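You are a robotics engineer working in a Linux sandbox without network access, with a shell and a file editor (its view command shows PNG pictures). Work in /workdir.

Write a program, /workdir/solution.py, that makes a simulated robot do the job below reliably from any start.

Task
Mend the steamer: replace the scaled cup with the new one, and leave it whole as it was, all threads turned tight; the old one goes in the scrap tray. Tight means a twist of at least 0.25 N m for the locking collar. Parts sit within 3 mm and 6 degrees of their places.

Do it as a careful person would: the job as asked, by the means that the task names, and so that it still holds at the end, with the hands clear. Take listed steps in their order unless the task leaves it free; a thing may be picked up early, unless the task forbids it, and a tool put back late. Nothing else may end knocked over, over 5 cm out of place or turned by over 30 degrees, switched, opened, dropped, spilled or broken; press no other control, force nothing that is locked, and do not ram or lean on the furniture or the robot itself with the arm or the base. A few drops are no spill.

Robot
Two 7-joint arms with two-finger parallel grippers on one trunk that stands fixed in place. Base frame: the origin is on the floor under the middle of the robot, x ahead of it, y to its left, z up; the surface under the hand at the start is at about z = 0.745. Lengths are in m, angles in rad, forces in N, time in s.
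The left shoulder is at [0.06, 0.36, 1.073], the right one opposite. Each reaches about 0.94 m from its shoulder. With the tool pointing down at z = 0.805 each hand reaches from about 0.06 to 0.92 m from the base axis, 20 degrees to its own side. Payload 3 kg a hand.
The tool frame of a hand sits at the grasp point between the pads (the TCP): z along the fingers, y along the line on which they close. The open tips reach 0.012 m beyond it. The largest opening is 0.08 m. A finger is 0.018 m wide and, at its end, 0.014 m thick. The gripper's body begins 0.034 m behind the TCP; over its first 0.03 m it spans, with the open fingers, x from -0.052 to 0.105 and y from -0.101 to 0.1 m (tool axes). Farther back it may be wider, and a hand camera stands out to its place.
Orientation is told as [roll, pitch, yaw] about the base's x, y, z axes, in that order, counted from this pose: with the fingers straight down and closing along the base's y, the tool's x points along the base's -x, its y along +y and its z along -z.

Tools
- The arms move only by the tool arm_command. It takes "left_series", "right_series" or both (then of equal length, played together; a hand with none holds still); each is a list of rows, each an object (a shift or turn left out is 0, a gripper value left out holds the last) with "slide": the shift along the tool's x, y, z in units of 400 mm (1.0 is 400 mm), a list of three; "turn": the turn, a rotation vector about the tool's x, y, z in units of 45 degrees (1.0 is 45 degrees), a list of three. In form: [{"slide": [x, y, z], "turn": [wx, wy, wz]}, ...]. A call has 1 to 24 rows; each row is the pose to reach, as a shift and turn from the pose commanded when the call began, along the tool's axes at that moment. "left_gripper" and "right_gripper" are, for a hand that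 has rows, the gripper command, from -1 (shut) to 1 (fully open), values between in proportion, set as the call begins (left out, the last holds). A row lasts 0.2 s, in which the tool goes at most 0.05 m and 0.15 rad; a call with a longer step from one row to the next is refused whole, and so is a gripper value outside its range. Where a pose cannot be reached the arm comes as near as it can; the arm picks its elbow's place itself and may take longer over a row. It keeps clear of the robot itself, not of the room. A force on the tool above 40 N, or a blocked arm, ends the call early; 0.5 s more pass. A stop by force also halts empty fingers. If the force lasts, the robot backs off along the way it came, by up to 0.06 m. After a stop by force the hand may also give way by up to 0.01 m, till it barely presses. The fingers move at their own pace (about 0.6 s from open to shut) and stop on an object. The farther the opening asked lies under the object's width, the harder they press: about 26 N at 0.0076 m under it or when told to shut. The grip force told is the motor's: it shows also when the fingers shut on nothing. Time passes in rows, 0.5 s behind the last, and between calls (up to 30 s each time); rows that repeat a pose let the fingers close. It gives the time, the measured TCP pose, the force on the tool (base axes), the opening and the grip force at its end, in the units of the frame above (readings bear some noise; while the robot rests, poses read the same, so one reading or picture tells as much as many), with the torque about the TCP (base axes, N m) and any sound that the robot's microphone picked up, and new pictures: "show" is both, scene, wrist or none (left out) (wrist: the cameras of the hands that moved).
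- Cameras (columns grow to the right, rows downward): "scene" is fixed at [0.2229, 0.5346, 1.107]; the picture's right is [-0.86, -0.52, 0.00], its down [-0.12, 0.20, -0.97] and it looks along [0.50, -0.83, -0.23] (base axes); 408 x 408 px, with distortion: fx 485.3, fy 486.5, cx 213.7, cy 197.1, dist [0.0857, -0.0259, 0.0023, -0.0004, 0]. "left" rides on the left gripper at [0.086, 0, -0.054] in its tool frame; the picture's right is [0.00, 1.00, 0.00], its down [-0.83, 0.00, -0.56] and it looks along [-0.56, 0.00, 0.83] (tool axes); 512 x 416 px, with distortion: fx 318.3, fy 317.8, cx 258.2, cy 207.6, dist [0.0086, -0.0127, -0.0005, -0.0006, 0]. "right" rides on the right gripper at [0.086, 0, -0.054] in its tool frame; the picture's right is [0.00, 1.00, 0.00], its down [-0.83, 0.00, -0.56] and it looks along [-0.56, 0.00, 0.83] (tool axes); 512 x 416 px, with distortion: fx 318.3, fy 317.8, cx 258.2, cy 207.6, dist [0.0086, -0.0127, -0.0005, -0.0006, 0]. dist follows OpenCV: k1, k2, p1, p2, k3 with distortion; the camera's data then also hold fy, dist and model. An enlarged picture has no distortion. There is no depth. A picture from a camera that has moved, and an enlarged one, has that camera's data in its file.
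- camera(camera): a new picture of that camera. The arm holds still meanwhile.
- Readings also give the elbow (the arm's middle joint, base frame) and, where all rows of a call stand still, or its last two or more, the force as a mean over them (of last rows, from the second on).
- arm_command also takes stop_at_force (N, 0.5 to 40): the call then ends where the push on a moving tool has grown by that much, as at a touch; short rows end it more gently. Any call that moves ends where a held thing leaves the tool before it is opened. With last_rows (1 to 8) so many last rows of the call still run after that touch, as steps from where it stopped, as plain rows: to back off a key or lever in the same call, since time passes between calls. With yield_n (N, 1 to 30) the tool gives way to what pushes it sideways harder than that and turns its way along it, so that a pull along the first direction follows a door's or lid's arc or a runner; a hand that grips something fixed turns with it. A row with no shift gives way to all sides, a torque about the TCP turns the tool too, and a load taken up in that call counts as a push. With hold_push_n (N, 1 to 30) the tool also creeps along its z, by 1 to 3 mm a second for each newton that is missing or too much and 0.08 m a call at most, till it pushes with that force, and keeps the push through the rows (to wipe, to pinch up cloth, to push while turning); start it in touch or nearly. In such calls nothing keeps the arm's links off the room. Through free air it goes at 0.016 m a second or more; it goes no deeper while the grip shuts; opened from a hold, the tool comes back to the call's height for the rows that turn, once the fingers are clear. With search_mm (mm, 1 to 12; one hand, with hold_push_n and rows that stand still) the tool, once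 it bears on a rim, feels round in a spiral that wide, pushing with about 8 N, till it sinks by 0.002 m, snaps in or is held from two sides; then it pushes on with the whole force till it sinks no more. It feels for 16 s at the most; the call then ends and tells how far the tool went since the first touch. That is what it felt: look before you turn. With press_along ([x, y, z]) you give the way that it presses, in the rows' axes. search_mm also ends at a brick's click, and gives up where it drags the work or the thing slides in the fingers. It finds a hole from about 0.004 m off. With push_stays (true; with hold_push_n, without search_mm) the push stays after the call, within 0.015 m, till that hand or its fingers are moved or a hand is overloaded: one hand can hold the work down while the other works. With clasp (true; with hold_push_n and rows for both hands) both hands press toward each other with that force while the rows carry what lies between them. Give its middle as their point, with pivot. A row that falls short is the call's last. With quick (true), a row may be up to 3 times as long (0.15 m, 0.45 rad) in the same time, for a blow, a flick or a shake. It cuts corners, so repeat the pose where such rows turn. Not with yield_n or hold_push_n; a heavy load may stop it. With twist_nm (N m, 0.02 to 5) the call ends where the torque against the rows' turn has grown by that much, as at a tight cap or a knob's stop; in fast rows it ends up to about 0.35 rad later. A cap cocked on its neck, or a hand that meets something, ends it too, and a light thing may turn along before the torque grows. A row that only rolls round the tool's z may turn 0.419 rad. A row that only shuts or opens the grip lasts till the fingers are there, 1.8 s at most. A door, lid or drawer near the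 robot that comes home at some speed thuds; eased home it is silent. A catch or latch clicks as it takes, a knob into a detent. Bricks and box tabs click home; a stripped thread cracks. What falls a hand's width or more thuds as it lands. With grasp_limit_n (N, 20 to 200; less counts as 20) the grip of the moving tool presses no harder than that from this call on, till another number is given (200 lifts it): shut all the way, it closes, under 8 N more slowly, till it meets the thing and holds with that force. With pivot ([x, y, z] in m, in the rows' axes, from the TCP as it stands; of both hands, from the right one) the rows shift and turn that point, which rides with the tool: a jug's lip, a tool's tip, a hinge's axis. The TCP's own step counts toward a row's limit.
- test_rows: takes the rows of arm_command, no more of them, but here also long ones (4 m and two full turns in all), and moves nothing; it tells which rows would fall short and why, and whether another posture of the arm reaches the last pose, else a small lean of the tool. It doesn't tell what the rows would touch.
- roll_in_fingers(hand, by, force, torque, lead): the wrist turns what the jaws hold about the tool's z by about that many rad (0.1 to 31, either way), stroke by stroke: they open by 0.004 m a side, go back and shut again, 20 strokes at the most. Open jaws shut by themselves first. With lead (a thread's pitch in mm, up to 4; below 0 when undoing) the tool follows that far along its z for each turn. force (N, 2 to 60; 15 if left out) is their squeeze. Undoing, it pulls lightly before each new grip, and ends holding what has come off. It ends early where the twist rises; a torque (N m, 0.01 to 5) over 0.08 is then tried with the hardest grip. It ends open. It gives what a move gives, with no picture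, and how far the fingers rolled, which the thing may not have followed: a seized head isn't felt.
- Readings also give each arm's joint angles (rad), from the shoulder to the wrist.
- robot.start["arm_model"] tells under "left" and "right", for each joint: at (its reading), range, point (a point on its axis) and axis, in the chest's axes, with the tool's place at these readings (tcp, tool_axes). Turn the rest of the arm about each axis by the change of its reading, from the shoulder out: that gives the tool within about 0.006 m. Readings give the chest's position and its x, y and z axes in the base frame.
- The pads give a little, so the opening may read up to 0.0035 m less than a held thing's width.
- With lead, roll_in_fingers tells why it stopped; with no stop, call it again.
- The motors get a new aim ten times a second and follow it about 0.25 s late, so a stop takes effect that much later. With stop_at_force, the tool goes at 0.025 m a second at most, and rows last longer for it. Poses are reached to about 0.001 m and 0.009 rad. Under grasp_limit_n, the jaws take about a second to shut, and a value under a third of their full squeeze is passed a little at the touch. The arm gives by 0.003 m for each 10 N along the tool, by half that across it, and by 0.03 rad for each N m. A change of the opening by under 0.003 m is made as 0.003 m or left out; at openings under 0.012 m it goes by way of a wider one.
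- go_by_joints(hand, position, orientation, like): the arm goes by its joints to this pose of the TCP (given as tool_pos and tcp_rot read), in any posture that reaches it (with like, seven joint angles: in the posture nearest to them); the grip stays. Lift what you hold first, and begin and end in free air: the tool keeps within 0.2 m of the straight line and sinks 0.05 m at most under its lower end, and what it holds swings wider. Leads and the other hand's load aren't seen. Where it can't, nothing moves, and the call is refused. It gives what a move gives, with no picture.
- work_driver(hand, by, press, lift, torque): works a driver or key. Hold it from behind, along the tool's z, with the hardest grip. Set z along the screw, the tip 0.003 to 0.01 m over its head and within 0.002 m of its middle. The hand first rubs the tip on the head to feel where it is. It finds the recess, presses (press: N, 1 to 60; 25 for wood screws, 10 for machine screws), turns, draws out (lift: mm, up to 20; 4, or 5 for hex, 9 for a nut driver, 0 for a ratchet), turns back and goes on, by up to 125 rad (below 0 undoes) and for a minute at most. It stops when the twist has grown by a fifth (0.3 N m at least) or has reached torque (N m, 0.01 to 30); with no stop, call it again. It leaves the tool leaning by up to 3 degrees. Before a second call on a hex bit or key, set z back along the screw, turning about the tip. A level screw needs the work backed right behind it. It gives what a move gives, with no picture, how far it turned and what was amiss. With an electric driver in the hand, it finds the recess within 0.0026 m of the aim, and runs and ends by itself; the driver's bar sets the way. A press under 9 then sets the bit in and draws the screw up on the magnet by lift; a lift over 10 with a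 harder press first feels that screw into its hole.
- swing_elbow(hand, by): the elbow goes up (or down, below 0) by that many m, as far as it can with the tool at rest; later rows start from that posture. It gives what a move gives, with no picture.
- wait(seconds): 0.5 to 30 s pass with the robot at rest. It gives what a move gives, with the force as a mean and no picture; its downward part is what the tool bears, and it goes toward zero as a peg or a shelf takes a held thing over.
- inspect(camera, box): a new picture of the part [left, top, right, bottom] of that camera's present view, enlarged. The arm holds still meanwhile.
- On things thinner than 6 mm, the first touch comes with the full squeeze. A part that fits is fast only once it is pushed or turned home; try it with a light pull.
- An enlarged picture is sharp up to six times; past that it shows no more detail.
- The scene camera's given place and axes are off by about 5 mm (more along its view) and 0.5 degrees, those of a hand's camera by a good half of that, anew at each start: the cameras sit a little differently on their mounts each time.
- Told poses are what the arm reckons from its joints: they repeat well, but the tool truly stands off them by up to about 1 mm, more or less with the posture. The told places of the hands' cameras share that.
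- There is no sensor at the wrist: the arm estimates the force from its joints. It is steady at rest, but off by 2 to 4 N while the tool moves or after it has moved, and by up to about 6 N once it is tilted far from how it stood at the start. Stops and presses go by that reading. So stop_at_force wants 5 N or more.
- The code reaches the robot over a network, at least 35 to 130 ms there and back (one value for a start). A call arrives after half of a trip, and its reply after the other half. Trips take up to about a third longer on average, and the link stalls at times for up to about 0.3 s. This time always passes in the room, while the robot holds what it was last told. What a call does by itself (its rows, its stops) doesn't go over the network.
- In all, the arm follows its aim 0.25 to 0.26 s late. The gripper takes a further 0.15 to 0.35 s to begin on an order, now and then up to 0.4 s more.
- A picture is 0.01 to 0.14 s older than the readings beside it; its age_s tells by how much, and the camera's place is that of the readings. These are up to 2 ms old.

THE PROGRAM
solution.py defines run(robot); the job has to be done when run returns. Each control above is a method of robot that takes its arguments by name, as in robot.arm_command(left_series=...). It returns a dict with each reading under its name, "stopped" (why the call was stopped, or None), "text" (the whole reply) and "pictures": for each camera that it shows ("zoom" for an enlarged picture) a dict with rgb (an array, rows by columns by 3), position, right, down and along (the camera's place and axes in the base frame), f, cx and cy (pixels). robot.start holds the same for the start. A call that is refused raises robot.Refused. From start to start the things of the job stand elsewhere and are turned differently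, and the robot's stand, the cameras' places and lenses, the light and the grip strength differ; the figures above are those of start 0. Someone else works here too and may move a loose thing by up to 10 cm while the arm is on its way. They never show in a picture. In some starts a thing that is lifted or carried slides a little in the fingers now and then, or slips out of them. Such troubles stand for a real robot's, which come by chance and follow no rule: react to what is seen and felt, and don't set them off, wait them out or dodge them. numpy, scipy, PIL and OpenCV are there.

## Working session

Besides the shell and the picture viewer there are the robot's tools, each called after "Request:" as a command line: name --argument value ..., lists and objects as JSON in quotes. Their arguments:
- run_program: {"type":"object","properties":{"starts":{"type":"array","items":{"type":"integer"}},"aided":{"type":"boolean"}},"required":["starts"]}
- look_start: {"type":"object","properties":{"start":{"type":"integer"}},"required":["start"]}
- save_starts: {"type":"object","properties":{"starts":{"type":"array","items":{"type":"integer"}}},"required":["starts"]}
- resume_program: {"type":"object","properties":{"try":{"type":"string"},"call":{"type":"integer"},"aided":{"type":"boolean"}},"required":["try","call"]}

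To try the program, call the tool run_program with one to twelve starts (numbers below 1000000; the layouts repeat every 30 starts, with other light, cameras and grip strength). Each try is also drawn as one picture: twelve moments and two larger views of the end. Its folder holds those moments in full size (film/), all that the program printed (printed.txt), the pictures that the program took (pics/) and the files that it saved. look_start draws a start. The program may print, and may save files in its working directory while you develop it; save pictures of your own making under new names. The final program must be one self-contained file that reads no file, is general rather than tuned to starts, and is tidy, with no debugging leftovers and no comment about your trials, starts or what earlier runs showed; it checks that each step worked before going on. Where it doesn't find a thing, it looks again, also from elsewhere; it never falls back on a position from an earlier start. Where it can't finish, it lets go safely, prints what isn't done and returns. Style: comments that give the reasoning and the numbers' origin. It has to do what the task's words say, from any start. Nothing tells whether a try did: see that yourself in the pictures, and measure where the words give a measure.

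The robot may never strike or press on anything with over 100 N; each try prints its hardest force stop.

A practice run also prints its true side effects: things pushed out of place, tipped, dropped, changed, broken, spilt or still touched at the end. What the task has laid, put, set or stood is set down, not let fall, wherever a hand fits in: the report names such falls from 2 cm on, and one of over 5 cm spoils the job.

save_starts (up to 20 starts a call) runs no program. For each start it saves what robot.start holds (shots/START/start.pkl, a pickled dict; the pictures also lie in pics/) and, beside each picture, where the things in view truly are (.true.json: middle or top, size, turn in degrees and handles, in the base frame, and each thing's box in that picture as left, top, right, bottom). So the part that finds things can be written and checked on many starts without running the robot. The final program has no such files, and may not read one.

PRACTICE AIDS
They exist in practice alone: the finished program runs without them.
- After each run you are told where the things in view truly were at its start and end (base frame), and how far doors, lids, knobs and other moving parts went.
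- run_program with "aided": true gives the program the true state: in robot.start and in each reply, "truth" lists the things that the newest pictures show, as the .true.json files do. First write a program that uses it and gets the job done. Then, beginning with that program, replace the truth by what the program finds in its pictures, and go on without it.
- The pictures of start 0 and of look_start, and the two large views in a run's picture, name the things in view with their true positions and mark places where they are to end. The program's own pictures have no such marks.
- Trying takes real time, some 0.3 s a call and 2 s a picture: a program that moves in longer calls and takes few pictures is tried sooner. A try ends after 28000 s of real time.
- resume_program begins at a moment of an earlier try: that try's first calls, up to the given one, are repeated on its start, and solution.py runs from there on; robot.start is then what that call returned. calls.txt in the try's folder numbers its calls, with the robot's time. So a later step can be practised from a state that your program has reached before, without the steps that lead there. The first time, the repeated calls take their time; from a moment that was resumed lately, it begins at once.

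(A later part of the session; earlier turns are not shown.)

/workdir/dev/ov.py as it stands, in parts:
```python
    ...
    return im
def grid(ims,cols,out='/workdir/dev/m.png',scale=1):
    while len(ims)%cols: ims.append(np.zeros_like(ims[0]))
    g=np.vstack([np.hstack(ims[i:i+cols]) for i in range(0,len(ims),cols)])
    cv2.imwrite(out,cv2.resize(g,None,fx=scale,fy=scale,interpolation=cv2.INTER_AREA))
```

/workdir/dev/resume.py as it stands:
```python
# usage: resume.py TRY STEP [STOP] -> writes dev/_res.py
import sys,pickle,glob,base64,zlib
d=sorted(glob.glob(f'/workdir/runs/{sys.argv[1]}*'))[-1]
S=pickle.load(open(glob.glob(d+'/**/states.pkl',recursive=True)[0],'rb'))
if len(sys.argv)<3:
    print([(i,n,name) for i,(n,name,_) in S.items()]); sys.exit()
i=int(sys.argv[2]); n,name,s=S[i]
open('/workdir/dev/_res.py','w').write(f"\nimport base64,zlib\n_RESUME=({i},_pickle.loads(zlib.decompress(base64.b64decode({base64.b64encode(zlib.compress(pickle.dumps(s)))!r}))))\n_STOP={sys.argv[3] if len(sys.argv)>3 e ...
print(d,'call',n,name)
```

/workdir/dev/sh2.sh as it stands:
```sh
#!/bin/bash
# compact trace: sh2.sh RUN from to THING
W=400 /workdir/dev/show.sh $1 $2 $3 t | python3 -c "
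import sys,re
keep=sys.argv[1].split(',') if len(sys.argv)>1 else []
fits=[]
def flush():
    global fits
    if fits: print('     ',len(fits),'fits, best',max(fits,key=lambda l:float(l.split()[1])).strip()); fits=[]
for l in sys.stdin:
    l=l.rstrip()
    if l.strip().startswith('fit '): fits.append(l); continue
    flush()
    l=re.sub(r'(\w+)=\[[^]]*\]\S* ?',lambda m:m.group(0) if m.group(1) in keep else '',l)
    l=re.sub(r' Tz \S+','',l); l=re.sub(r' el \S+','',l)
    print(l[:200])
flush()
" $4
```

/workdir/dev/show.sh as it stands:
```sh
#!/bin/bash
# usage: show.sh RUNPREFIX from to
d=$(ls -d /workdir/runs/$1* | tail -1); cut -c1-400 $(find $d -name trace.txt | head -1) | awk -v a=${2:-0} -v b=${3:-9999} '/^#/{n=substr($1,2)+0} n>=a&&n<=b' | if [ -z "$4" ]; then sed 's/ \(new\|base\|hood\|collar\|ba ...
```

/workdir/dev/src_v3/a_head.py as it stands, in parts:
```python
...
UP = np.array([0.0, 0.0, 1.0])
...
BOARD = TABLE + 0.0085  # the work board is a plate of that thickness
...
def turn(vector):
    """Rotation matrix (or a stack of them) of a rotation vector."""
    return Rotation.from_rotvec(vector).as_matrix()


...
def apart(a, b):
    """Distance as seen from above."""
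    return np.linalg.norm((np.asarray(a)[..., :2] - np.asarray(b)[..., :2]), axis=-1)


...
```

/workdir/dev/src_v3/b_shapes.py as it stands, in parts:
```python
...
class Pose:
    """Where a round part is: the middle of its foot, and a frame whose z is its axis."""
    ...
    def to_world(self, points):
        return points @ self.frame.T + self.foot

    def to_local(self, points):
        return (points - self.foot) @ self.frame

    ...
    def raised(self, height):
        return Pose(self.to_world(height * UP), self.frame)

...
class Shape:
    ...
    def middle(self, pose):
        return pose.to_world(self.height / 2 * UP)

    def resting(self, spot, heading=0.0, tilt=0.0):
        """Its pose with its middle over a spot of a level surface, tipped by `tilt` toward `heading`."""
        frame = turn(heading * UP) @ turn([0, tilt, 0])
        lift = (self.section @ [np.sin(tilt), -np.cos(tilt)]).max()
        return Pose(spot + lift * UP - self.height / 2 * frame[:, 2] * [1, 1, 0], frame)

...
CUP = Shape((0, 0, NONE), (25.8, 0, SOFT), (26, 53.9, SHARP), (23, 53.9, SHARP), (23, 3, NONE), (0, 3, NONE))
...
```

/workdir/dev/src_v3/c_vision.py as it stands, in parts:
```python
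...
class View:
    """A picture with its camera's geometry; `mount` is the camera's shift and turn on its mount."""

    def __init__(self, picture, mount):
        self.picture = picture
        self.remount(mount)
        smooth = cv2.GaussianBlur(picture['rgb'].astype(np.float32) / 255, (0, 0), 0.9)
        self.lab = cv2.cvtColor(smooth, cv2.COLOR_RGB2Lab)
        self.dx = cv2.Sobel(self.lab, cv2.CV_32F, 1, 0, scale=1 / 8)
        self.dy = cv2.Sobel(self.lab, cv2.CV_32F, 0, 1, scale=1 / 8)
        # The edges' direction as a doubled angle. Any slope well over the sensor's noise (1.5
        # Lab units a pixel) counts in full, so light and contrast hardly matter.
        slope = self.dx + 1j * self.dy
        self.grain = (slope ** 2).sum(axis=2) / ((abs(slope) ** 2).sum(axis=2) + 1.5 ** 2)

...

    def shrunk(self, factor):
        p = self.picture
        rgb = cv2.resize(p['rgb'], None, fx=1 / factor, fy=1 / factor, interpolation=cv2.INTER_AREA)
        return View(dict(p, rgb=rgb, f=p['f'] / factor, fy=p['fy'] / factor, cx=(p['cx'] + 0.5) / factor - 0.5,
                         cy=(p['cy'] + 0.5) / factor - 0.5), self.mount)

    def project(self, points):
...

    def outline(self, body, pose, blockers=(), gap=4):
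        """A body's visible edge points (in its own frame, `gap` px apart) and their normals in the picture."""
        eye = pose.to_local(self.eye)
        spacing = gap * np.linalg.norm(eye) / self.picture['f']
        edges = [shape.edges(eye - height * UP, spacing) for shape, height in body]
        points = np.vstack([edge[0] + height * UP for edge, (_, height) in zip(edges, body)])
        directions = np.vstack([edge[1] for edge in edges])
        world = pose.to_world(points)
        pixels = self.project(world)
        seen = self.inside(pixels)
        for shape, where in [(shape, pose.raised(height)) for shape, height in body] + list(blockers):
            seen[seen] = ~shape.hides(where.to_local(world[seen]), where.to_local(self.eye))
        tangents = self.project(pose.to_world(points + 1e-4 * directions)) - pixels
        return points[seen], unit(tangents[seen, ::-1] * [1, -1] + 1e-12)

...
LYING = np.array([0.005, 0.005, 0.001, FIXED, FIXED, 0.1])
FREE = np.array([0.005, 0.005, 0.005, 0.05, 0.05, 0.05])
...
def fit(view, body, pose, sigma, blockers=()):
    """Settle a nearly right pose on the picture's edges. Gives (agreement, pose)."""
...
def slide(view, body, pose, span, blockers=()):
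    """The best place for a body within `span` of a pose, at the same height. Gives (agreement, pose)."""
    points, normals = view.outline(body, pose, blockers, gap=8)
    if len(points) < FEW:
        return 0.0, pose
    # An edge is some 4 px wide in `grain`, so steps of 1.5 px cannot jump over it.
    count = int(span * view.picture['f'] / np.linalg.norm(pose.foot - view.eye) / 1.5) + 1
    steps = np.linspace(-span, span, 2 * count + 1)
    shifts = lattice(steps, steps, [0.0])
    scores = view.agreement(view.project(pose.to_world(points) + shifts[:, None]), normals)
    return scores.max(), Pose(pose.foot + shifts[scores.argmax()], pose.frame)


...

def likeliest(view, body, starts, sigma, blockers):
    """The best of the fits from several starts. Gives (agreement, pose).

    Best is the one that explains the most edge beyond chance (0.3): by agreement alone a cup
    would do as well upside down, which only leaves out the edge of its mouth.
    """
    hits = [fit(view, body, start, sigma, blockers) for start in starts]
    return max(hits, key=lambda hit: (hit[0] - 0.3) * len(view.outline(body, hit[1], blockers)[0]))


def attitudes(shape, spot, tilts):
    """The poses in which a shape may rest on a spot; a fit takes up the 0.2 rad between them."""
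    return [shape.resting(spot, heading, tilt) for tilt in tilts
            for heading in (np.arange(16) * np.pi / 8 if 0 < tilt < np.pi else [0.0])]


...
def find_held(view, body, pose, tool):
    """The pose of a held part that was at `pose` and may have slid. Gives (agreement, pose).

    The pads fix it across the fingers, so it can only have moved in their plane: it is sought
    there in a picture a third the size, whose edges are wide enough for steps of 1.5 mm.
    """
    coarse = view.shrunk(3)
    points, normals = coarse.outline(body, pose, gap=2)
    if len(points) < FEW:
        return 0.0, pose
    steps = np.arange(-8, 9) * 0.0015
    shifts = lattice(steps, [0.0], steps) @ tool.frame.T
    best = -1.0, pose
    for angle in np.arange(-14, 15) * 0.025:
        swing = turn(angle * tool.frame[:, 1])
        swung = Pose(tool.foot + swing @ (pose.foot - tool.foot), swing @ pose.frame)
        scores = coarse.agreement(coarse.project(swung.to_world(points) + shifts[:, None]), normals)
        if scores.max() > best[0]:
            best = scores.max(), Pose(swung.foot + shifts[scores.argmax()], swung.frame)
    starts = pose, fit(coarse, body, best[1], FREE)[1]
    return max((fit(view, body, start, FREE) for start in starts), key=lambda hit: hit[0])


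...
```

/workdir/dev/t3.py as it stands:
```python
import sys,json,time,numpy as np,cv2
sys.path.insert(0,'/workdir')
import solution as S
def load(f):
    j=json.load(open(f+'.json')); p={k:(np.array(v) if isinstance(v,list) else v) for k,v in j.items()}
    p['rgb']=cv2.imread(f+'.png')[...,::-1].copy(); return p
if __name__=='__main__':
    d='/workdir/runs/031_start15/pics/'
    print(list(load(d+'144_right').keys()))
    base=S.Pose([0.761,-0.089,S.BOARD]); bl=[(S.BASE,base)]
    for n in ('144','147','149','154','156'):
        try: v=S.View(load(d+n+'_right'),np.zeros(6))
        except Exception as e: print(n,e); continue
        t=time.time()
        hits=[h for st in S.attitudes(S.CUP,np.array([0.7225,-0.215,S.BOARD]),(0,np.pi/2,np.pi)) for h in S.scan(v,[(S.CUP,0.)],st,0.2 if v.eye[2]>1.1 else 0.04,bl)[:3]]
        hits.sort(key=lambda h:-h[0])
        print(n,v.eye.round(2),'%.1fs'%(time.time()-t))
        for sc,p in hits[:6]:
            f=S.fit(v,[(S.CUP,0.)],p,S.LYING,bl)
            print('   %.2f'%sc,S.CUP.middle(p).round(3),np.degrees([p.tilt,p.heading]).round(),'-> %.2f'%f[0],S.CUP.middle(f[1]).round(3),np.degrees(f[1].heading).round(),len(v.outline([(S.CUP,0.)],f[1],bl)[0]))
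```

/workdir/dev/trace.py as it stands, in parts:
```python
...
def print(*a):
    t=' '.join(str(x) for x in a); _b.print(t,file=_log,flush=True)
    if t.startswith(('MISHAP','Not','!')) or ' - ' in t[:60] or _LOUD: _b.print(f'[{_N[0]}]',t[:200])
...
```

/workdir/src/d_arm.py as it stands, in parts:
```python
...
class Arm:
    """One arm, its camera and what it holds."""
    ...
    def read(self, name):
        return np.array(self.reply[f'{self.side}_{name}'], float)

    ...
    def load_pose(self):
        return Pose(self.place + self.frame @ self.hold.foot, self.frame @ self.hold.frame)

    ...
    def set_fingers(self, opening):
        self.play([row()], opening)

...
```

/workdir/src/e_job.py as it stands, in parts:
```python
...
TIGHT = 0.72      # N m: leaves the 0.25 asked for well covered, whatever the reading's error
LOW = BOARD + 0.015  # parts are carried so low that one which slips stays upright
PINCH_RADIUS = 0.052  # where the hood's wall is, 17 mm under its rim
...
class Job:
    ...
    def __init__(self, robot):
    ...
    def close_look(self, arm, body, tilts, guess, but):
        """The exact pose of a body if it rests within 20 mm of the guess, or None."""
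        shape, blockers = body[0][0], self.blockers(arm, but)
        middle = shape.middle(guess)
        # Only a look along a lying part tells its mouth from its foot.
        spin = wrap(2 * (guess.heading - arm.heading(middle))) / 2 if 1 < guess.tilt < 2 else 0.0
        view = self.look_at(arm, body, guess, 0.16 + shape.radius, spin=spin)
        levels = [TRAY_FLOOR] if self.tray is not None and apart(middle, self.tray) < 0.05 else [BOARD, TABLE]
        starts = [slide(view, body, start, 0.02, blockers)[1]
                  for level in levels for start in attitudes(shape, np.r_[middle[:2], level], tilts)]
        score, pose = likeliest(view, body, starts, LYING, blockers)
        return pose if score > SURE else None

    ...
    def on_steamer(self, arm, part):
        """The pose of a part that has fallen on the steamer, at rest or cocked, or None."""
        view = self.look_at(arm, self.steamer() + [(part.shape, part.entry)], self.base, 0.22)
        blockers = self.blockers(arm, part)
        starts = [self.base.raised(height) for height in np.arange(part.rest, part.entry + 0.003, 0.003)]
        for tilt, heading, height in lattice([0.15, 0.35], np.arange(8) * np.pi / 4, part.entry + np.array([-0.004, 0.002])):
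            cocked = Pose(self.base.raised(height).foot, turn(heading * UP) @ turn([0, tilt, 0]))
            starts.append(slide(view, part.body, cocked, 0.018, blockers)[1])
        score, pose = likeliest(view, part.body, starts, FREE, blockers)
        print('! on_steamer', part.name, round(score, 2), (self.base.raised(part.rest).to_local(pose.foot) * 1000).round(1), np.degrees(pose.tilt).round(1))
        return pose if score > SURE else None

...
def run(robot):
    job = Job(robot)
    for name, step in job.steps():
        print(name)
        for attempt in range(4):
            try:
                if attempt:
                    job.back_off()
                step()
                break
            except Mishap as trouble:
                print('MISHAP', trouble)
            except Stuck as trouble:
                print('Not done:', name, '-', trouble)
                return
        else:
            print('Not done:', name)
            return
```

View /workdir/runs/035_start15/film.png

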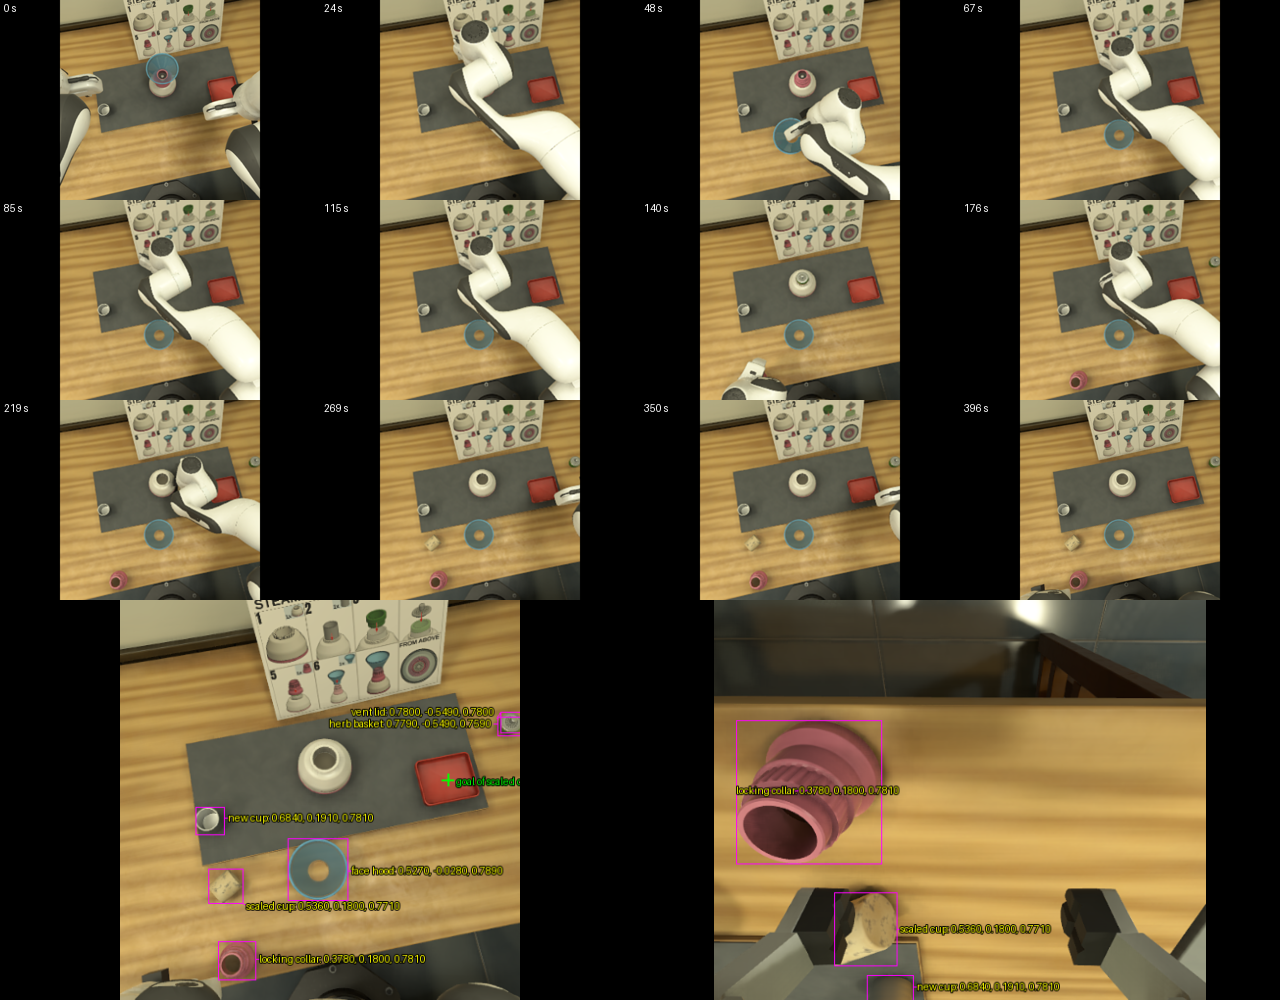

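```bash
cd /workdir; ls runs/035_start15/pics | grep png | head -12 | tr '\n' ' '; cat > dev/t4.py <<'E'
import sys; sys.path.insert(0,'/workdir/dev')
from t3 import *
import glob
def panel(d,n,mid,h,tilt=np.pi/2,R=130,mount=np.array([1.8,0,-0.8,0.5,1.9,-1.9])*1e-3,shape=S.CUP,draw=True):
    p=load(d+n); v=S.View(p,mount)
    st=shape.resting(np.array(mid),np.radians(h),tilt)
    st=S.slide(v,[(shape,0.)],st,0.01)[1]
    sc,pose=S.fit(v,[(shape,0.)],st,S.LYING)
    pts,nr=v.outline([(shape,0.)],pose)
    px=v.project(pose.to_world(pts))
    c=v.project(shape.middle(pose)).astype(int)
    x0,y0=max(c[0]-R,0),max(c[1]-R,0)
    im=p['rgb'][y0:y0+2*R,x0:x0+2*R].copy(); k=360/(2*R)
    im=cv2.resize(im,None,fx=k,fy=k,interpolation=cv2.INTER_CUBIC)
    if draw:
      for q in px: cv2.circle(im,tuple(((q-[x0,y0]+0.5)*k).astype(int)),1,(255,0,0),-1)
    o=np.zeros((360,360,3),np.uint8); o[:im.shape[0],:im.shape[1]]=im[:360,:360]
    cv2.putText(o,f'{n} h{h} {sc:.2f} n{len(pts)}',(5,15),0,0.5,(0,0,255),1)
    return o
if __name__=='__main__':
    d='/workdir/runs/035_start15/pics/'
    f=sorted(x.split('/')[-1][:-4] for x in glob.glob(d+'*right.png'))
    print(f)
    a=[panel(d,f[5],[0.725,-0.186,S.BOARD],h,R=100,draw=dr) for h,dr in((73,0),(73,1),(-107,1))]
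    b=[panel(d,f[8],[0.536,0.18,S.TABLE],h,R=100,draw=dr) for h,dr in((120,0),(120,1),(-60,1))]
    cv2.imwrite('dev/m.png',np.vstack([np.hstack(a),np.hstack(b)])[...,::-1])
E
python3 dev/t4.py
```

```text
145_right.png 147_right.png 149_right.png 153_right.png 155_right.png 159_right.png 168_right.png 175_right.png 177_right.png 180_right.png 182_right.png 189_right.png ['145_right', '147_right', '149_right', '153_right', '155_right', '159_right', '168_right', '175_right', '177_right', '180_right', '182_right', '189_right', '192_right', '194_right', '197_right', '199_right', '205_right', '208_right', '210_right', '213_right', '215_right', '217_right', '223_right', '226_right', '228_right', '232_right', '234_right', '236_right', '239_right']
```

View /workdir/dev/m.png

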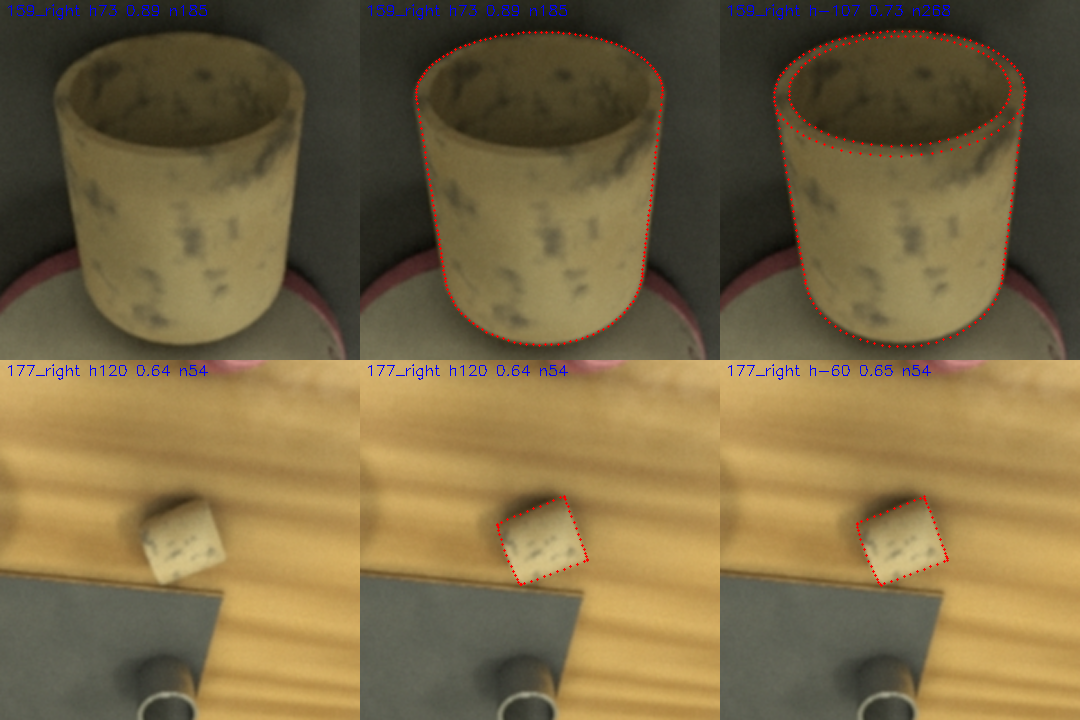

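```bash
cd /workdir; cat > /tmp/a.py <<'E'
import sys; sys.path.insert(0,'/workdir/dev')
from t4 import *
d='/workdir/runs/035_start15/pics/'
a=[panel(d,'155_right',[0.725,-0.186,S.BOARD],h,R=70,draw=dr) for h,dr in((73,0),(73,1),(-107,1))]
b=[panel(d,'175_right',[0.536,0.18,S.TABLE],h,R=70,draw=dr) for h,dr in((120,0),(120,1),(-60,1))]
cv2.imwrite('dev/m.png',np.vstack([np.hstack(a),np.hstack(b)])[...,::-1])
E
python3 /tmp/a.py
```

```text
(no output)
```

View /workdir/dev/m.png

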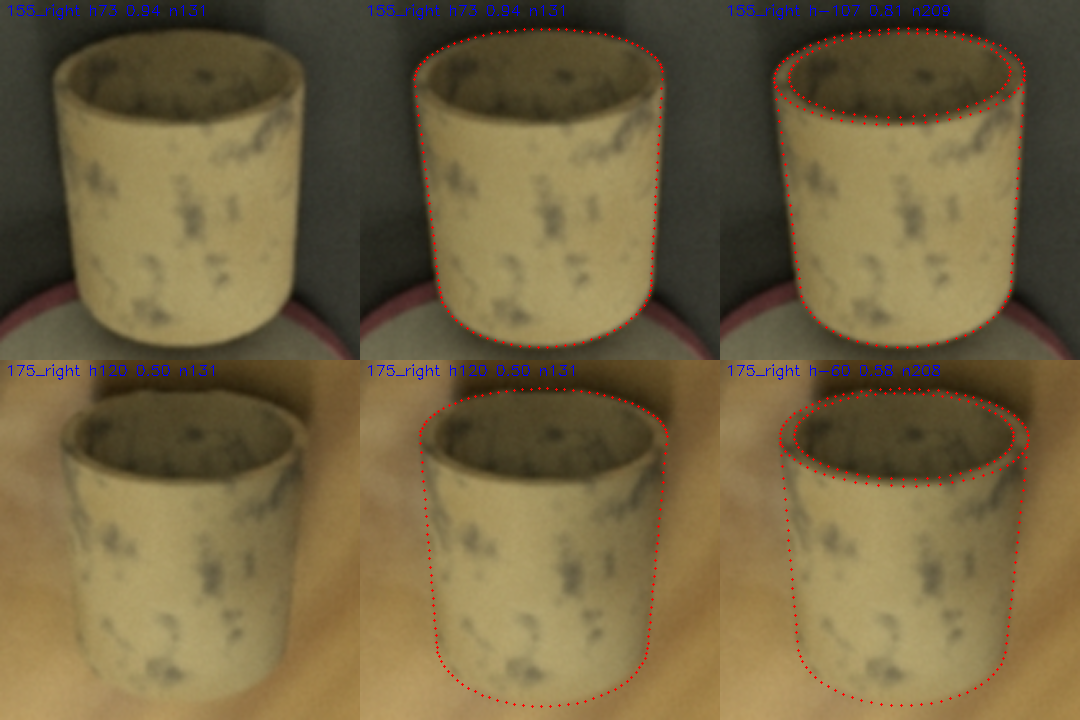

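```bash
cd /workdir; python3 - <<'E'
p='src/c_vision.py'; s=open(p).read()
s=s.replace('''    def __init__(self, picture, mount):
        self.picture = picture
''','''    def __init__(self, picture, mount, gap=4):
        self.picture = picture
        self.gap = gap  # px between the points of an outline
''')
s=s.replace('''    def shrunk(self, factor):
        p = self.picture
''','''    def shrunk(self, factor):
        """The same at a smaller size, where edges are wider and a fit converges from farther off."""
        p = self.picture
''')
s=s.replace("cy=(p['cy'] + 0.5) / factor - 0.5), self.mount)","cy=(p['cy'] + 0.5) / factor - 0.5), self.mount, self.gap / factor)")
s=s.replace('''    def outline(self, body, pose, blockers=(), gap=4):
        """A body's visible edge points (in its own frame, `gap` px apart) and their normals in the picture."""
        eye = pose.to_local(self.eye)
        spacing = gap * np.linalg.norm(eye) / self.picture['f']''','''    def outline(self, body, pose, blockers=(), thin=1):
        """A body's visible edge points, in its own frame, and their normals in the picture."""
        eye = pose.to_local(self.eye)
        spacing = thin * self.gap * np.linalg.norm(eye) / self.picture['f']''')
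s=s.replace("view.outline(body, pose, blockers, gap=8)","view.outline(body, pose, blockers, thin=2)")
s=s.replace("coarse.outline(body, pose, gap=2)","coarse.outline(body, pose, thin=1.5)")
a=s.index("def likeliest("); b=s.index("def attitudes(")
s=s[:a]+'''def likeliest(view, body, starts, span, sigma, blockers):
    """The best of the fits from several starts, each up to `span` off. Gives (agreement, pose).

    Best is the one that explains the most edge beyond chance (0.3): by agreement alone a cup
    would do as well upside down, which only leaves out the edge of its mouth.
    """
    coarse = view.shrunk(3)
    hits = [fit(coarse, body, slide(coarse, body, start, span, blockers)[1], sigma, blockers) for start in starts]
    hits = [fit(view, body, pose, sigma, blockers) for _, pose in sorted(hits, key=lambda hit: -hit[0])[:8]]
    return max(hits, key=lambda hit: (hit[0] - 0.3) * len(view.outline(body, hit[1], blockers)[0]))


'''+s[b:]
open(p,'w').write(s)
p='src/e_job.py'; s=open(p).read()
s=s.replace('''        starts = [slide(view, body, start, 0.02, blockers)[1]
                  for level in levels for start in attitudes(shape, np.r_[middle[:2], level], tilts)]
        score, pose = likeliest(view, body, starts, LYING, blockers)''','''        starts = [start for level in levels for start in attitudes(shape, np.r_[middle[:2], level], tilts)]
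        score, pose = likeliest(view, body, starts, 0.02, LYING, blockers)''')
s=s.replace('''            cocked = Pose(self.base.raised(height).foot, turn(heading * UP) @ turn([0, tilt, 0]))
            starts.append(slide(view, part.body, cocked, 0.018, blockers)[1])
        score, pose = likeliest(view, part.body, starts, FREE, blockers)''','''            starts.append(Pose(self.base.raised(height).foot, turn(heading * UP) @ turn([0, tilt, 0])))
        score, pose = likeliest(view, part.body, starts, 0.012, FREE, blockers)''')
open(p,'w').write(s)
E
dev/build.sh; cat > /tmp/a.py <<'E'
import sys; sys.path.insert(0,'/workdir/dev')
from t4 import *
d='/workdir/runs/035_start15/pics/'
base=S.Pose([0.7623,-0.0908,S.BOARD]); bl=[(S.BASE,base)]; body=[(S.CUP,0.)]
for n,mid in (('149',(0.7225,-0.2149)),('153',(0.73,-0.19)),('155',(0.725,-0.186)),('175',(0.54,0.18)),('180',(0.53,0.18)),('182',(0.54,0.18))):
    v=S.View(load(d+n+'_right'),np.array([1.8,0,-0.8,0.5,1.9,-1.9])*1e-3)
    starts=[st for l in (S.BOARD,S.TABLE) for st in S.attitudes(S.CUP,np.r_[mid,l],(0,np.pi/2,np.pi))]
    t=time.time(); sc,p=S.likeliest(v,body,starts,0.02,S.LYING,bl)
    print(n,'%.2f'%sc,S.CUP.middle(p).round(4),np.degrees([p.tilt,p.heading]).round(),'%.1fs'%(time.time()-t),['%.2f'%S.fit(v.shrunk(k),body,p,S.LYING,bl)[0] for k in (2,3)])
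    # chance: wrong places
    for k in (1,2,3):
        c=v.shrunk(k) if k>1 else v
        ch=[S.fit(c,body,S.slide(c,body,S.Pose(st.foot+[dx,dy,0],st.frame),0.02,bl)[1],S.LYING,bl)[0] for st in starts[::3] for dx,dy in ((0.06,0),(-0.06,0),(0,-0.06))]
        print('    chance',k,np.sort(ch)[-3:].round(2),end='')
    print()
E
python3 /tmp/a.py
```

```text
149 0.75 [ 0.7265 -0.188   0.7793] [  90. -106.] 0.7s ['0.74', '0.72']
    chance 1 [0.15 0.19 0.2 ]    chance 2 [0.18 0.19 0.2 ]    chance 3 [0.21 0.22 0.22]
153 0.79 [ 0.7261 -0.1871  0.7785] [  90. -106.] 1.1s ['0.84', '0.83']
    chance 1 [0.22 0.24 0.28]    chance 2 [0.25 0.25 0.26]    chance 3 [0.25 0.3  0.31]
155 0.81 [ 0.7262 -0.1869  0.7785] [  90. -106.] 1.0s ['0.85', '0.84']
    chance 1 [0.16 0.18 0.21]    chance 2 [0.22 0.24 0.3 ]    chance 3 [0.24 0.28 0.29]
175 0.58 [0.5369 0.1787 0.7702] [ 90. -60.] 1.0s ['0.64', '0.59']
    chance 1 [0.22 0.53 0.55]    chance 2 [0.31 0.6  0.61]    chance 3 [0.34 0.61 0.62]
180 0.69 [0.537  0.1783 0.7705] [ 90. -60.] 0.8s ['0.70', '0.66']
    chance 1 [0.18 0.18 0.2 ]    chance 2 [0.25 0.25 0.26]    chance 3 [0.3  0.34 0.34]
182 0.47 [0.5364 0.1782 0.7701] [ 90. -62.] 0.9s ['0.63', '0.61']
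    chance 1 [0.23 0.44 0.45]    chance 2 [0.34 0.53 0.54]    chance 3 [0.36 0.58 0.58]
```

```bash
cd /workdir; python3 - <<'E'
p='src/c_vision.py'; s=open(p).read()
a=s.index("    coarse = view.shrunk(3)\n    hits = [fit("); b=s.index("def attitudes(")
s=s[:a]+'''    half = view.shrunk(2)  # also shows a faint edge better, such as the scaled cup's on the wood
    hits = [fit(half, body, slide(half, body, start, span, blockers)[1], sigma, blockers) for start in starts]
    score, pose = max(hits, key=lambda hit: (hit[0] - 0.3) * len(half.outline(body, hit[1], blockers)[0]))
    return score, fit(view, body, pose, sigma, blockers)[1]


'''+s[b:]
s=s.replace('''a fit takes up the 0.2 rad between them."""''','''a fit takes up what lies between them."""''')
s=s.replace("np.arange(16) * np.pi / 8 if","np.arange(24) * np.pi / 12 if")
open(p,'w').write(s)
E
dev/build.sh; sed -i '/# chance/,$d' /tmp/a.py; python3 /tmp/a.py;  dev/build.sh dev/trace.py dev/_res15.py
```

```text
149 0.75 [ 0.7264 -0.188   0.7794] [  90. -106.] 0.5s ['0.74', '0.72']
153 0.84 [ 0.7261 -0.1871  0.7785] [  90. -106.] 1.1s ['0.84', '0.83']
155 0.85 [ 0.7262 -0.1869  0.7785] [  90. -106.] 1.1s ['0.85', '0.84']
175 0.63 [0.5369 0.1788 0.7701] [ 90. -60.] 0.9s ['0.64', '0.59']
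180 0.70 [0.5371 0.1783 0.7704] [ 90. -60.] 1.3s ['0.70', '0.67']
182 0.63 [0.5368 0.1789 0.7701] [ 90. -60.] 1.4s ['0.64', '0.60']
```

Request:
resume_program --try "031_start15" --call 117 --aided true

```text
start 15: the program ran to its end; ended at 251 s after 43 calls; force stops 0; side effects: none; picture: runs/036_start15/film.png
truly, at the start (base frame, m): new cup middle [0.684, 0.191, 0.781], turned -165.0 degrees; vent lid middle [0.76, -0.09, 0.872], turned -90.0 degrees; locking collar middle [0.76, -0.09, 0.866], turned -90.0 degrees; face hood middle [0.76, -0.09, 0.935], turned -90.0 degrees; scrap top [0.675, -0.365, 0.758], turned -90.0 degrees
truly, at the end (base frame, m): new cup middle [0.684, 0.191, 0.781], turned -165.0 degrees; herb basket middle [0.779, -0.549, 0.759], turned -125.0 degrees; vent lid middle [0.78, -0.549, 0.78], turned -125.0 degrees; locking collar middle [0.378, 0.18, 0.781], turned -57.0 degrees; face hood middle [0.527, -0.028, 0.789], turned -73.0 degrees; scaled cup middle [0.676, -0.363, 0.785], turned -48.0 degrees; scrap top [0.675, -0.365, 0.758], turned -90.0 degrees; scrap tray middle [0.675, -0.365, 0.765], turned -90.0 degrees; grey work board middle [0.74, -0.11, 0.749], turned -90.0 degrees; steamer base middle [0.761, -0.089, 0.796], turned -90.0 degrees; leaflet middle [1.01, -0.205, 0.878], turned -88.0 degrees
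[6] ! fallen scaled cup [ 0.726 -0.187  0.778] [  90. -106.]
```

```bash
cd /workdir; dev/sh2.sh 036 0 50 sca
```

```text
scrap the scaled cup
#1 187.3 r go<travel<overviews [0.5566 -0.3653 1.1198] [-0.00 -0.00 0.00] F [-1 0 0] w 0.03 q[-0.1 -0.2 0.0 2.2 0.0 1.2 -0.0]
#2 pic right overviews<see_tray<scrap sca=[0.725 -0.186 0.780]90y-16 
       find_tray [ 0.67625 -0.36375  0.7575 ]
#3 190.1 r go<travel<look_at [0.7190 -0.2152 0.8865] [-0.00 0.00 0.21] F [-1 -2 1] w 0.03 q[0.1 0.6 0.1 1.7 -0.1 0.8 0.1]
#4 pic right look_at<close_look<seek sca=[0.725 -0.186 0.780]90y-16 
      53 fits, best fit 0.91 [0.7199 -0.2134 0.7785]
#5 193.7 r go<travel<look_at [0.7256 -0.1933 0.8881] [0.00 0.00 1.29] F [-0 -0 1] w 0.03 q[-0.0 0.7 0.3 1.6 -0.2 0.9 -0.9]
#6 pic right look_at<close_look<seek sca=[0.725 -0.186 0.780]90y-16 
      53 fits, best fit 0.95 [0.7185 -0.2131 0.7787]
! fallen scaled cup [ 0.726 -0.187  0.778] [  90. -106.]
#8 197.2 r go<travel<approach [0.7151 -0.2249 0.8253] [0.00 -0.46 1.29] F [-0 -1 1] w 0.03 q[-0.4 0.8 0.6 1.9 0.1 0.4 -1.3]
#9 199.1 r set_fingers<approach<stand_up [0.7151 -0.2250 0.8252] [0.00 -0.46 1.29] F [-0 -1 1] w 0.0724 q[-0.4 0.8 0.6 1.9 0.1 0.5 -1.3]
#10 pic right approach<stand_up<find_upright sca=[0.725 -0.186 0.780]90y-16 
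      1 fits, best fit 0.76 [0.7342 -0.1609 0.7793]
#11 202.3 r approach<stand_up<find_upright [0.7211 -0.2033 0.7789] [0.00 -0.45 1.29] F [-2 -0 2] w 0.0724 q[-0.3 0.9 0.6 1.8 0.0 0.4 -1.3]
#12 204.1 r set_fingers<shut_on<stand_up [0.7211 -0.2033 0.7790] [0.00 -0.45 1.29] F [-2 -0 2] w 0.0513 q[-0.3 0.9 0.6 1.8 0.0 0.4 -1.3]
#13 205.6 r go<stand_up<find_upright [0.7207 -0.2041 0.8038] [0.00 -0.45 1.29] F [-1 2 2] w 0.0513 q[-0.4 0.8 0.6 1.8 0.0 0.4 -1.3]
#15 208.0 r go<travel<set_down [0.7207 -0.2033 0.8987] [0.00 -0.45 1.29] F [0 -1 1] w 0.0513 q[-0.4 0.6 0.6 1.9 0.1 0.6 -1.3]
#16 212.4 r go<travel<set_down [0.5395 0.1808 0.8994] [0.01 1.12 2.74] F [-4 0 2] w 0.0513 q[0.9 0.8 0.2 1.5 -1.4 1.3 -0.9]
#17 213.3 r tuck_elbow<travel<set_down [0.5395 0.1806 0.8990] [0.01 1.12 2.74] F [-5 0 2] w 0.0513 q[0.9 0.8 0.2 1.5 -1.4 1.3 -0.9] right hand out of reach, approached as far as the arm can: row 1
#18 215.0 r go<travel<set_down [0.5395 0.1797 0.8130] [0.01 1.12 2.74] F [-6 -1 2] w 0.0513 q[0.9 1.0 0.2 1.4 -1.5 1.3 -0.8]
#19 215.9 r tuck_elbow<travel<set_down [0.5395 0.1797 0.8128] [0.01 1.12 2.74] F [-6 -1 2] w 0.0513 q[0.9 1.0 0.2 1.4 -1.5 1.3 -0.8] right hand out of reach, approached as far as the arm can: row 1
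#20 pic right set_down<stand_up<find_upright sca=[0.537 0.181 0.796]y-3 
       find_held 0.92 [0.5384 0.1802 0.7682] tilt 0.8  shift [-1.3 -0.0 -1.3]
#21 217.6 r go<set_down<stand_up [0.5408 0.1794 0.8015] [0.00 1.13 2.74] F [-5 -1 3] w 0.0513 q[0.9 1.0 0.2 1.4 -1.5 1.3 -0.8]
#22 219.2 r lower<set_down<stand_up [0.5402 0.1796 0.7893] [0.00 1.13 2.74] F [-7 -0 4] w 0.0513 q[0.9 1.0 0.2 1.4 -1.5 1.3 -0.8] stopped in row 5 (right hand): force
#23 220.4 r set_fingers<let_go<set_down [0.5402 0.1796 0.7892] [0.00 1.13 2.74] F [-7 -1 3] w 0.0721 q[0.9 1.0 0.2 1.4 -1.5 1.3 -0.8]
#24 221.9 r go<let_go<set_down [0.4968 0.1985 0.8118] [0.00 1.13 2.74] F [-6 1 4] w 0.0721 q[1.0 1.0 0.2 1.4 -1.4 1.3 -0.8]
#25 222.9 r go<travel<look_at [0.4962 0.1987 0.8264] [0.00 1.13 2.74] F [-6 1 4] w 0.0721 q[1.0 0.9 0.2 1.5 -1.4 1.3 -0.8]
#26 227.3 r go<travel<look_at [0.5384 0.1777 0.8791] [0.00 0.00 0.84] F [-1 -0 2] w 0.0721 q[0.4 0.8 0.5 1.5 -0.5 1.0 0.2]
#27 pic right look_at<close_look<seek sca=[0.538 0.181 0.772]y-3 
      3 fits, best fit 0.79 [0.5399 0.1801 0.7433]
#29 229.1 r go<travel<approach [0.5388 0.1797 0.8233] [0.00 0.00 0.85] F [-2 0 0] w 0.0721 q[0.5 0.9 0.5 1.4 -0.5 0.9 0.2]
#30 229.9 r set_fingers<approach<grasp [0.5389 0.1796 0.8235] [0.00 0.00 0.85] F [-2 0 0] w 0.0721 q[0.5 0.9 0.5 1.4 -0.5 0.9 0.2]
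#31 pic right approach<grasp<fetch sca=[0.538 0.181 0.772]y-3 
      1 fits, best fit 0.73 [0.5403 0.1802 0.7436]
#32 232.1 r approach<grasp<fetch [0.5402 0.1800 0.7978] [0.00 0.00 0.84] F [-2 -0 1] w 0.0721 q[0.5 1.0 0.5 1.4 -0.5 0.9 0.3]
#33 233.9 r set_fingers<shut_on<grasp [0.5401 0.1800 0.7978] [0.00 0.00 0.84] F [-2 -0 1] w 0.0516 q[0.5 1.0 0.5 1.4 -0.5 0.9 0.3]
#34 235.9 r go<fetch<scrap [0.5402 0.1800 0.8228] [0.00 0.00 0.84] F [-1 0 -1] w 0.0516 q[0.5 0.9 0.5 1.4 -0.5 0.9 0.3]
#36 238.2 r go<travel<set_down [0.5394 0.1810 0.9177] [-0.00 0.00 0.84] F [-1 -0 -0] w 0.0516 q[0.4 0.8 0.6 1.4 -0.5 1.1 0.2]
#37 243.6 r go<travel<set_down [0.6772 -0.3644 0.9168] [0.00 -0.00 -0.01] F [-0 -1 0] w 0.0513 q[-0.3 0.4 0.3 2.0 -0.2 0.8 0.1]
#38 245.2 r go<travel<set_down [0.6760 -0.3639 0.8379] [0.00 -0.00 -0.01] F [-2 0 0] w 0.0513 q[-0.3 0.6 0.3 2.0 -0.2 0.7 0.1]
#39 pic right set_down<carry_away<scrap sca=[0.675 -0.363 0.812]y-48 
       find_held 0.74 [0.6755 -0.3641 0.7848] tilt 0.2  shift [0.5 -0.5 -1.4]
#40 247.1 r go<set_down<carry_away [0.6767 -0.3636 0.8232] [0.00 -0.00 -0.01] F [-1 -1 -1] w 0.0513 q[-0.3 0.6 0.2 2.0 -0.2 0.6 0.2]
#41 248.8 r lower<set_down<carry_away [0.6767 -0.3640 0.8108] [0.00 -0.00 -0.01] F [-1 -0 -2] w 0.0513 q[-0.3 0.6 0.3 1.9 -0.3 0.6 0.2] stopped in row 6 (right hand): force
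#42 249.9 r set_fingers<let_go<set_down [0.6767 -0.3640 0.8108] [0.00 -0.00 -0.01] F [-2 -0 -1] w 0.0721 q[-0.3 0.6 0.3 1.9 -0.3 0.6 0.2]
#43 251.1 r go<let_go<set_down [0.6765 -0.3643 0.8390] [0.00 -0.00 -0.01] F [0 1 -1] w 0.0721 q[-0.3 0.6 0.3 2.0 -0.2 0.7 0.2]
```

View /workdir/runs/036_start15/film.png

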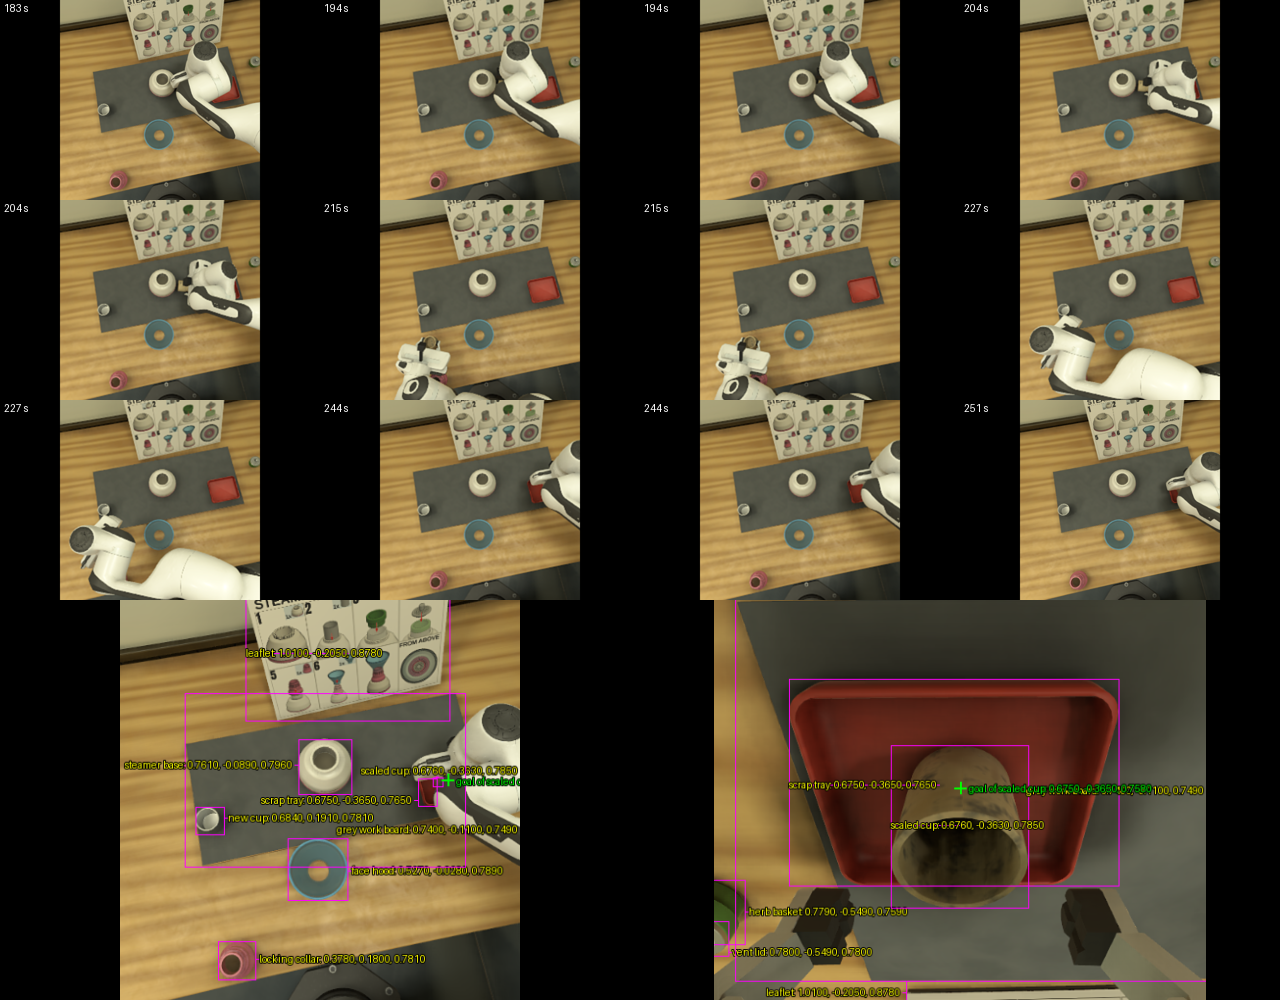

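```bash
cd /workdir; python3 - <<'E'
p='src/e_job.py'; s=open(p).read()
s=s.replace("for attempt in range(4):","for attempt in range(ATTEMPTS):")
s=s.replace("LOW = BOARD + 0.015","ATTEMPTS = 6      # at each step\nLOW = BOARD + 0.015")
open(p,'w').write(s)
E
cat > dev/drop.py <<'E'

ATTEMPTS=9
_move=Arm.move
def _move2(s,place,frame=None,pace=0.04,**k):
    job=_JOB[0]
    if s.load and _DROPS and s.load.name==_DROPS[0][0] and s.load_pose().tilt<0.5:
        f=s.load_pose().foot
        r0,r1=apart(f,job.base.foot),apart(place-s.place+f,job.base.foot); R=_DROPS[0][1]
        if min(r0,r1)<R<max(r0,r1):
            _DROPS.pop(0); print('! drop at',R)
            _move(s,s.place+(place-s.place)*(R-r0)/(r1-r0),None,pace)
            s.set_fingers(0.066)
    return _move(s,place,frame,pace,**k)
Arm.move=_move2
E
python3 dev/resume.py 034_start9; python3 dev/resume.py 034_start9 4 5; echo "_DROPS=[('scaled cup',0.004),('scaled cup',0.012),('scaled cup',0.04),('new cup',0.05),('new cup',0.01)]" >> dev/_res.py; dev/build.sh dev/trace.py dev/drop.py dev/_res.py
```

```text
[(0, 0, 'find the things'), (1, 4, 'take off the face hood'), (2, 38, 'take off the locking collar'), (3, 82, 'take off the herb basket'), (4, 100, 'scrap the scaled cup'), (5, 136, 'put on the new cup'), (6, 157, 'put on the herb basket'), (7, 177, 'put on the locking collar'), (8, 198, 'tighten the collar'), (9, 239, 'put on the face hood'), (10, 261, 'press the hood home'), (11, 270, 'clear the hands')]
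/workdir/runs/034_start9 call 100 scrap the scaled cup
```

Request:
resume_program --try "034_start9" --call 100 --aided true

```text
start 9: the program ran to its end; ended at 318 s after 119 calls; force stops 0; side effects: none; picture: runs/037_start9/film.png
truly, at the start (base frame, m): new cup middle [0.714, 0.179, 0.781], turned 0.0 degrees; vent lid middle [0.71, 0.01, 0.872], turned -90.0 degrees; locking collar middle [0.71, 0.01, 0.866], turned -90.0 degrees; face hood middle [0.71, 0.01, 0.935], turned -90.0 degrees; scrap top [0.625, -0.265, 0.758], turned -90.0 degrees; scrap tray middle [0.625, -0.265, 0.765], turned -90.0 degrees; steamer base middle [0.71, 0.01, 0.796], turned -90.0 degrees
truly, at the end (base frame, m): new cup middle [0.714, 0.179, 0.781], turned 0.0 degrees; herb basket middle [0.38, -0.178, 0.759], turned -133.0 degrees; vent lid middle [0.38, -0.179, 0.78], turned -132.0 degrees; locking collar middle [0.709, 0.39, 0.781], turned 26.0 degrees; face hood middle [0.449, -0.028, 0.789], turned -108.0 degrees; scaled cup middle [0.711, 0.01, 0.826], turned -90.0 degrees; scrap top [0.625, -0.265, 0.758], turned -90.0 degrees; steamer base middle [0.711, 0.01, 0.796], turned -90.0 degrees; grey work board middle [0.69, -0.01, 0.749], turned -90.0 degrees; leaflet middle [0.96, -0.11, 0.878], turned -90.0 degrees; scrap tray middle [0.625, -0.265, 0.765], turned -90.0 degrees
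[26] ! drop at 0.004
[28] MISHAP the scaled cup slipped out of the fingers
[35] ! on_steamer scaled cup 0.71 [-11.2   3.8  38.9] 25.8
[39] MISHAP the scaled cup is no longer where it was
[47] ! on_steamer scaled cup 0.7 [-6.1 -7.2 32.8] 21.4
[51] MISHAP the scaled cup is no longer where it was
[58] ! on_steamer scaled cup 0.75 [-2.  -9.3 30.3] 23.5
[62] MISHAP the scaled cup is no longer where it was
[70] ! on_steamer scaled cup 0.84 [-1.2 -1.3 10. ] 9.2
[74] MISHAP the scaled cup is no longer where it was
[81] ! on_steamer scaled cup 0.83 [-2.7 -1.5 10.6] 8.3
[85] MISHAP the scaled cup is no longer where it was
[93] ! on_steamer scaled cup 0.73 [-10.2   3.1  37.2] 24.9
[97] MISHAP the scaled cup is no longer where it was
[104] ! on_steamer scaled cup 0.83 [-2.8 -2.8 11.1] 8.0
[108] MISHAP the scaled cup is no longer where it was
[115] ! on_steamer scaled cup 0.72 [-8.4  0.1 30.7] 21.6
[119] MISHAP the scaled cup is no longer where it was
[119] Not done: scrap the scaled cup
```

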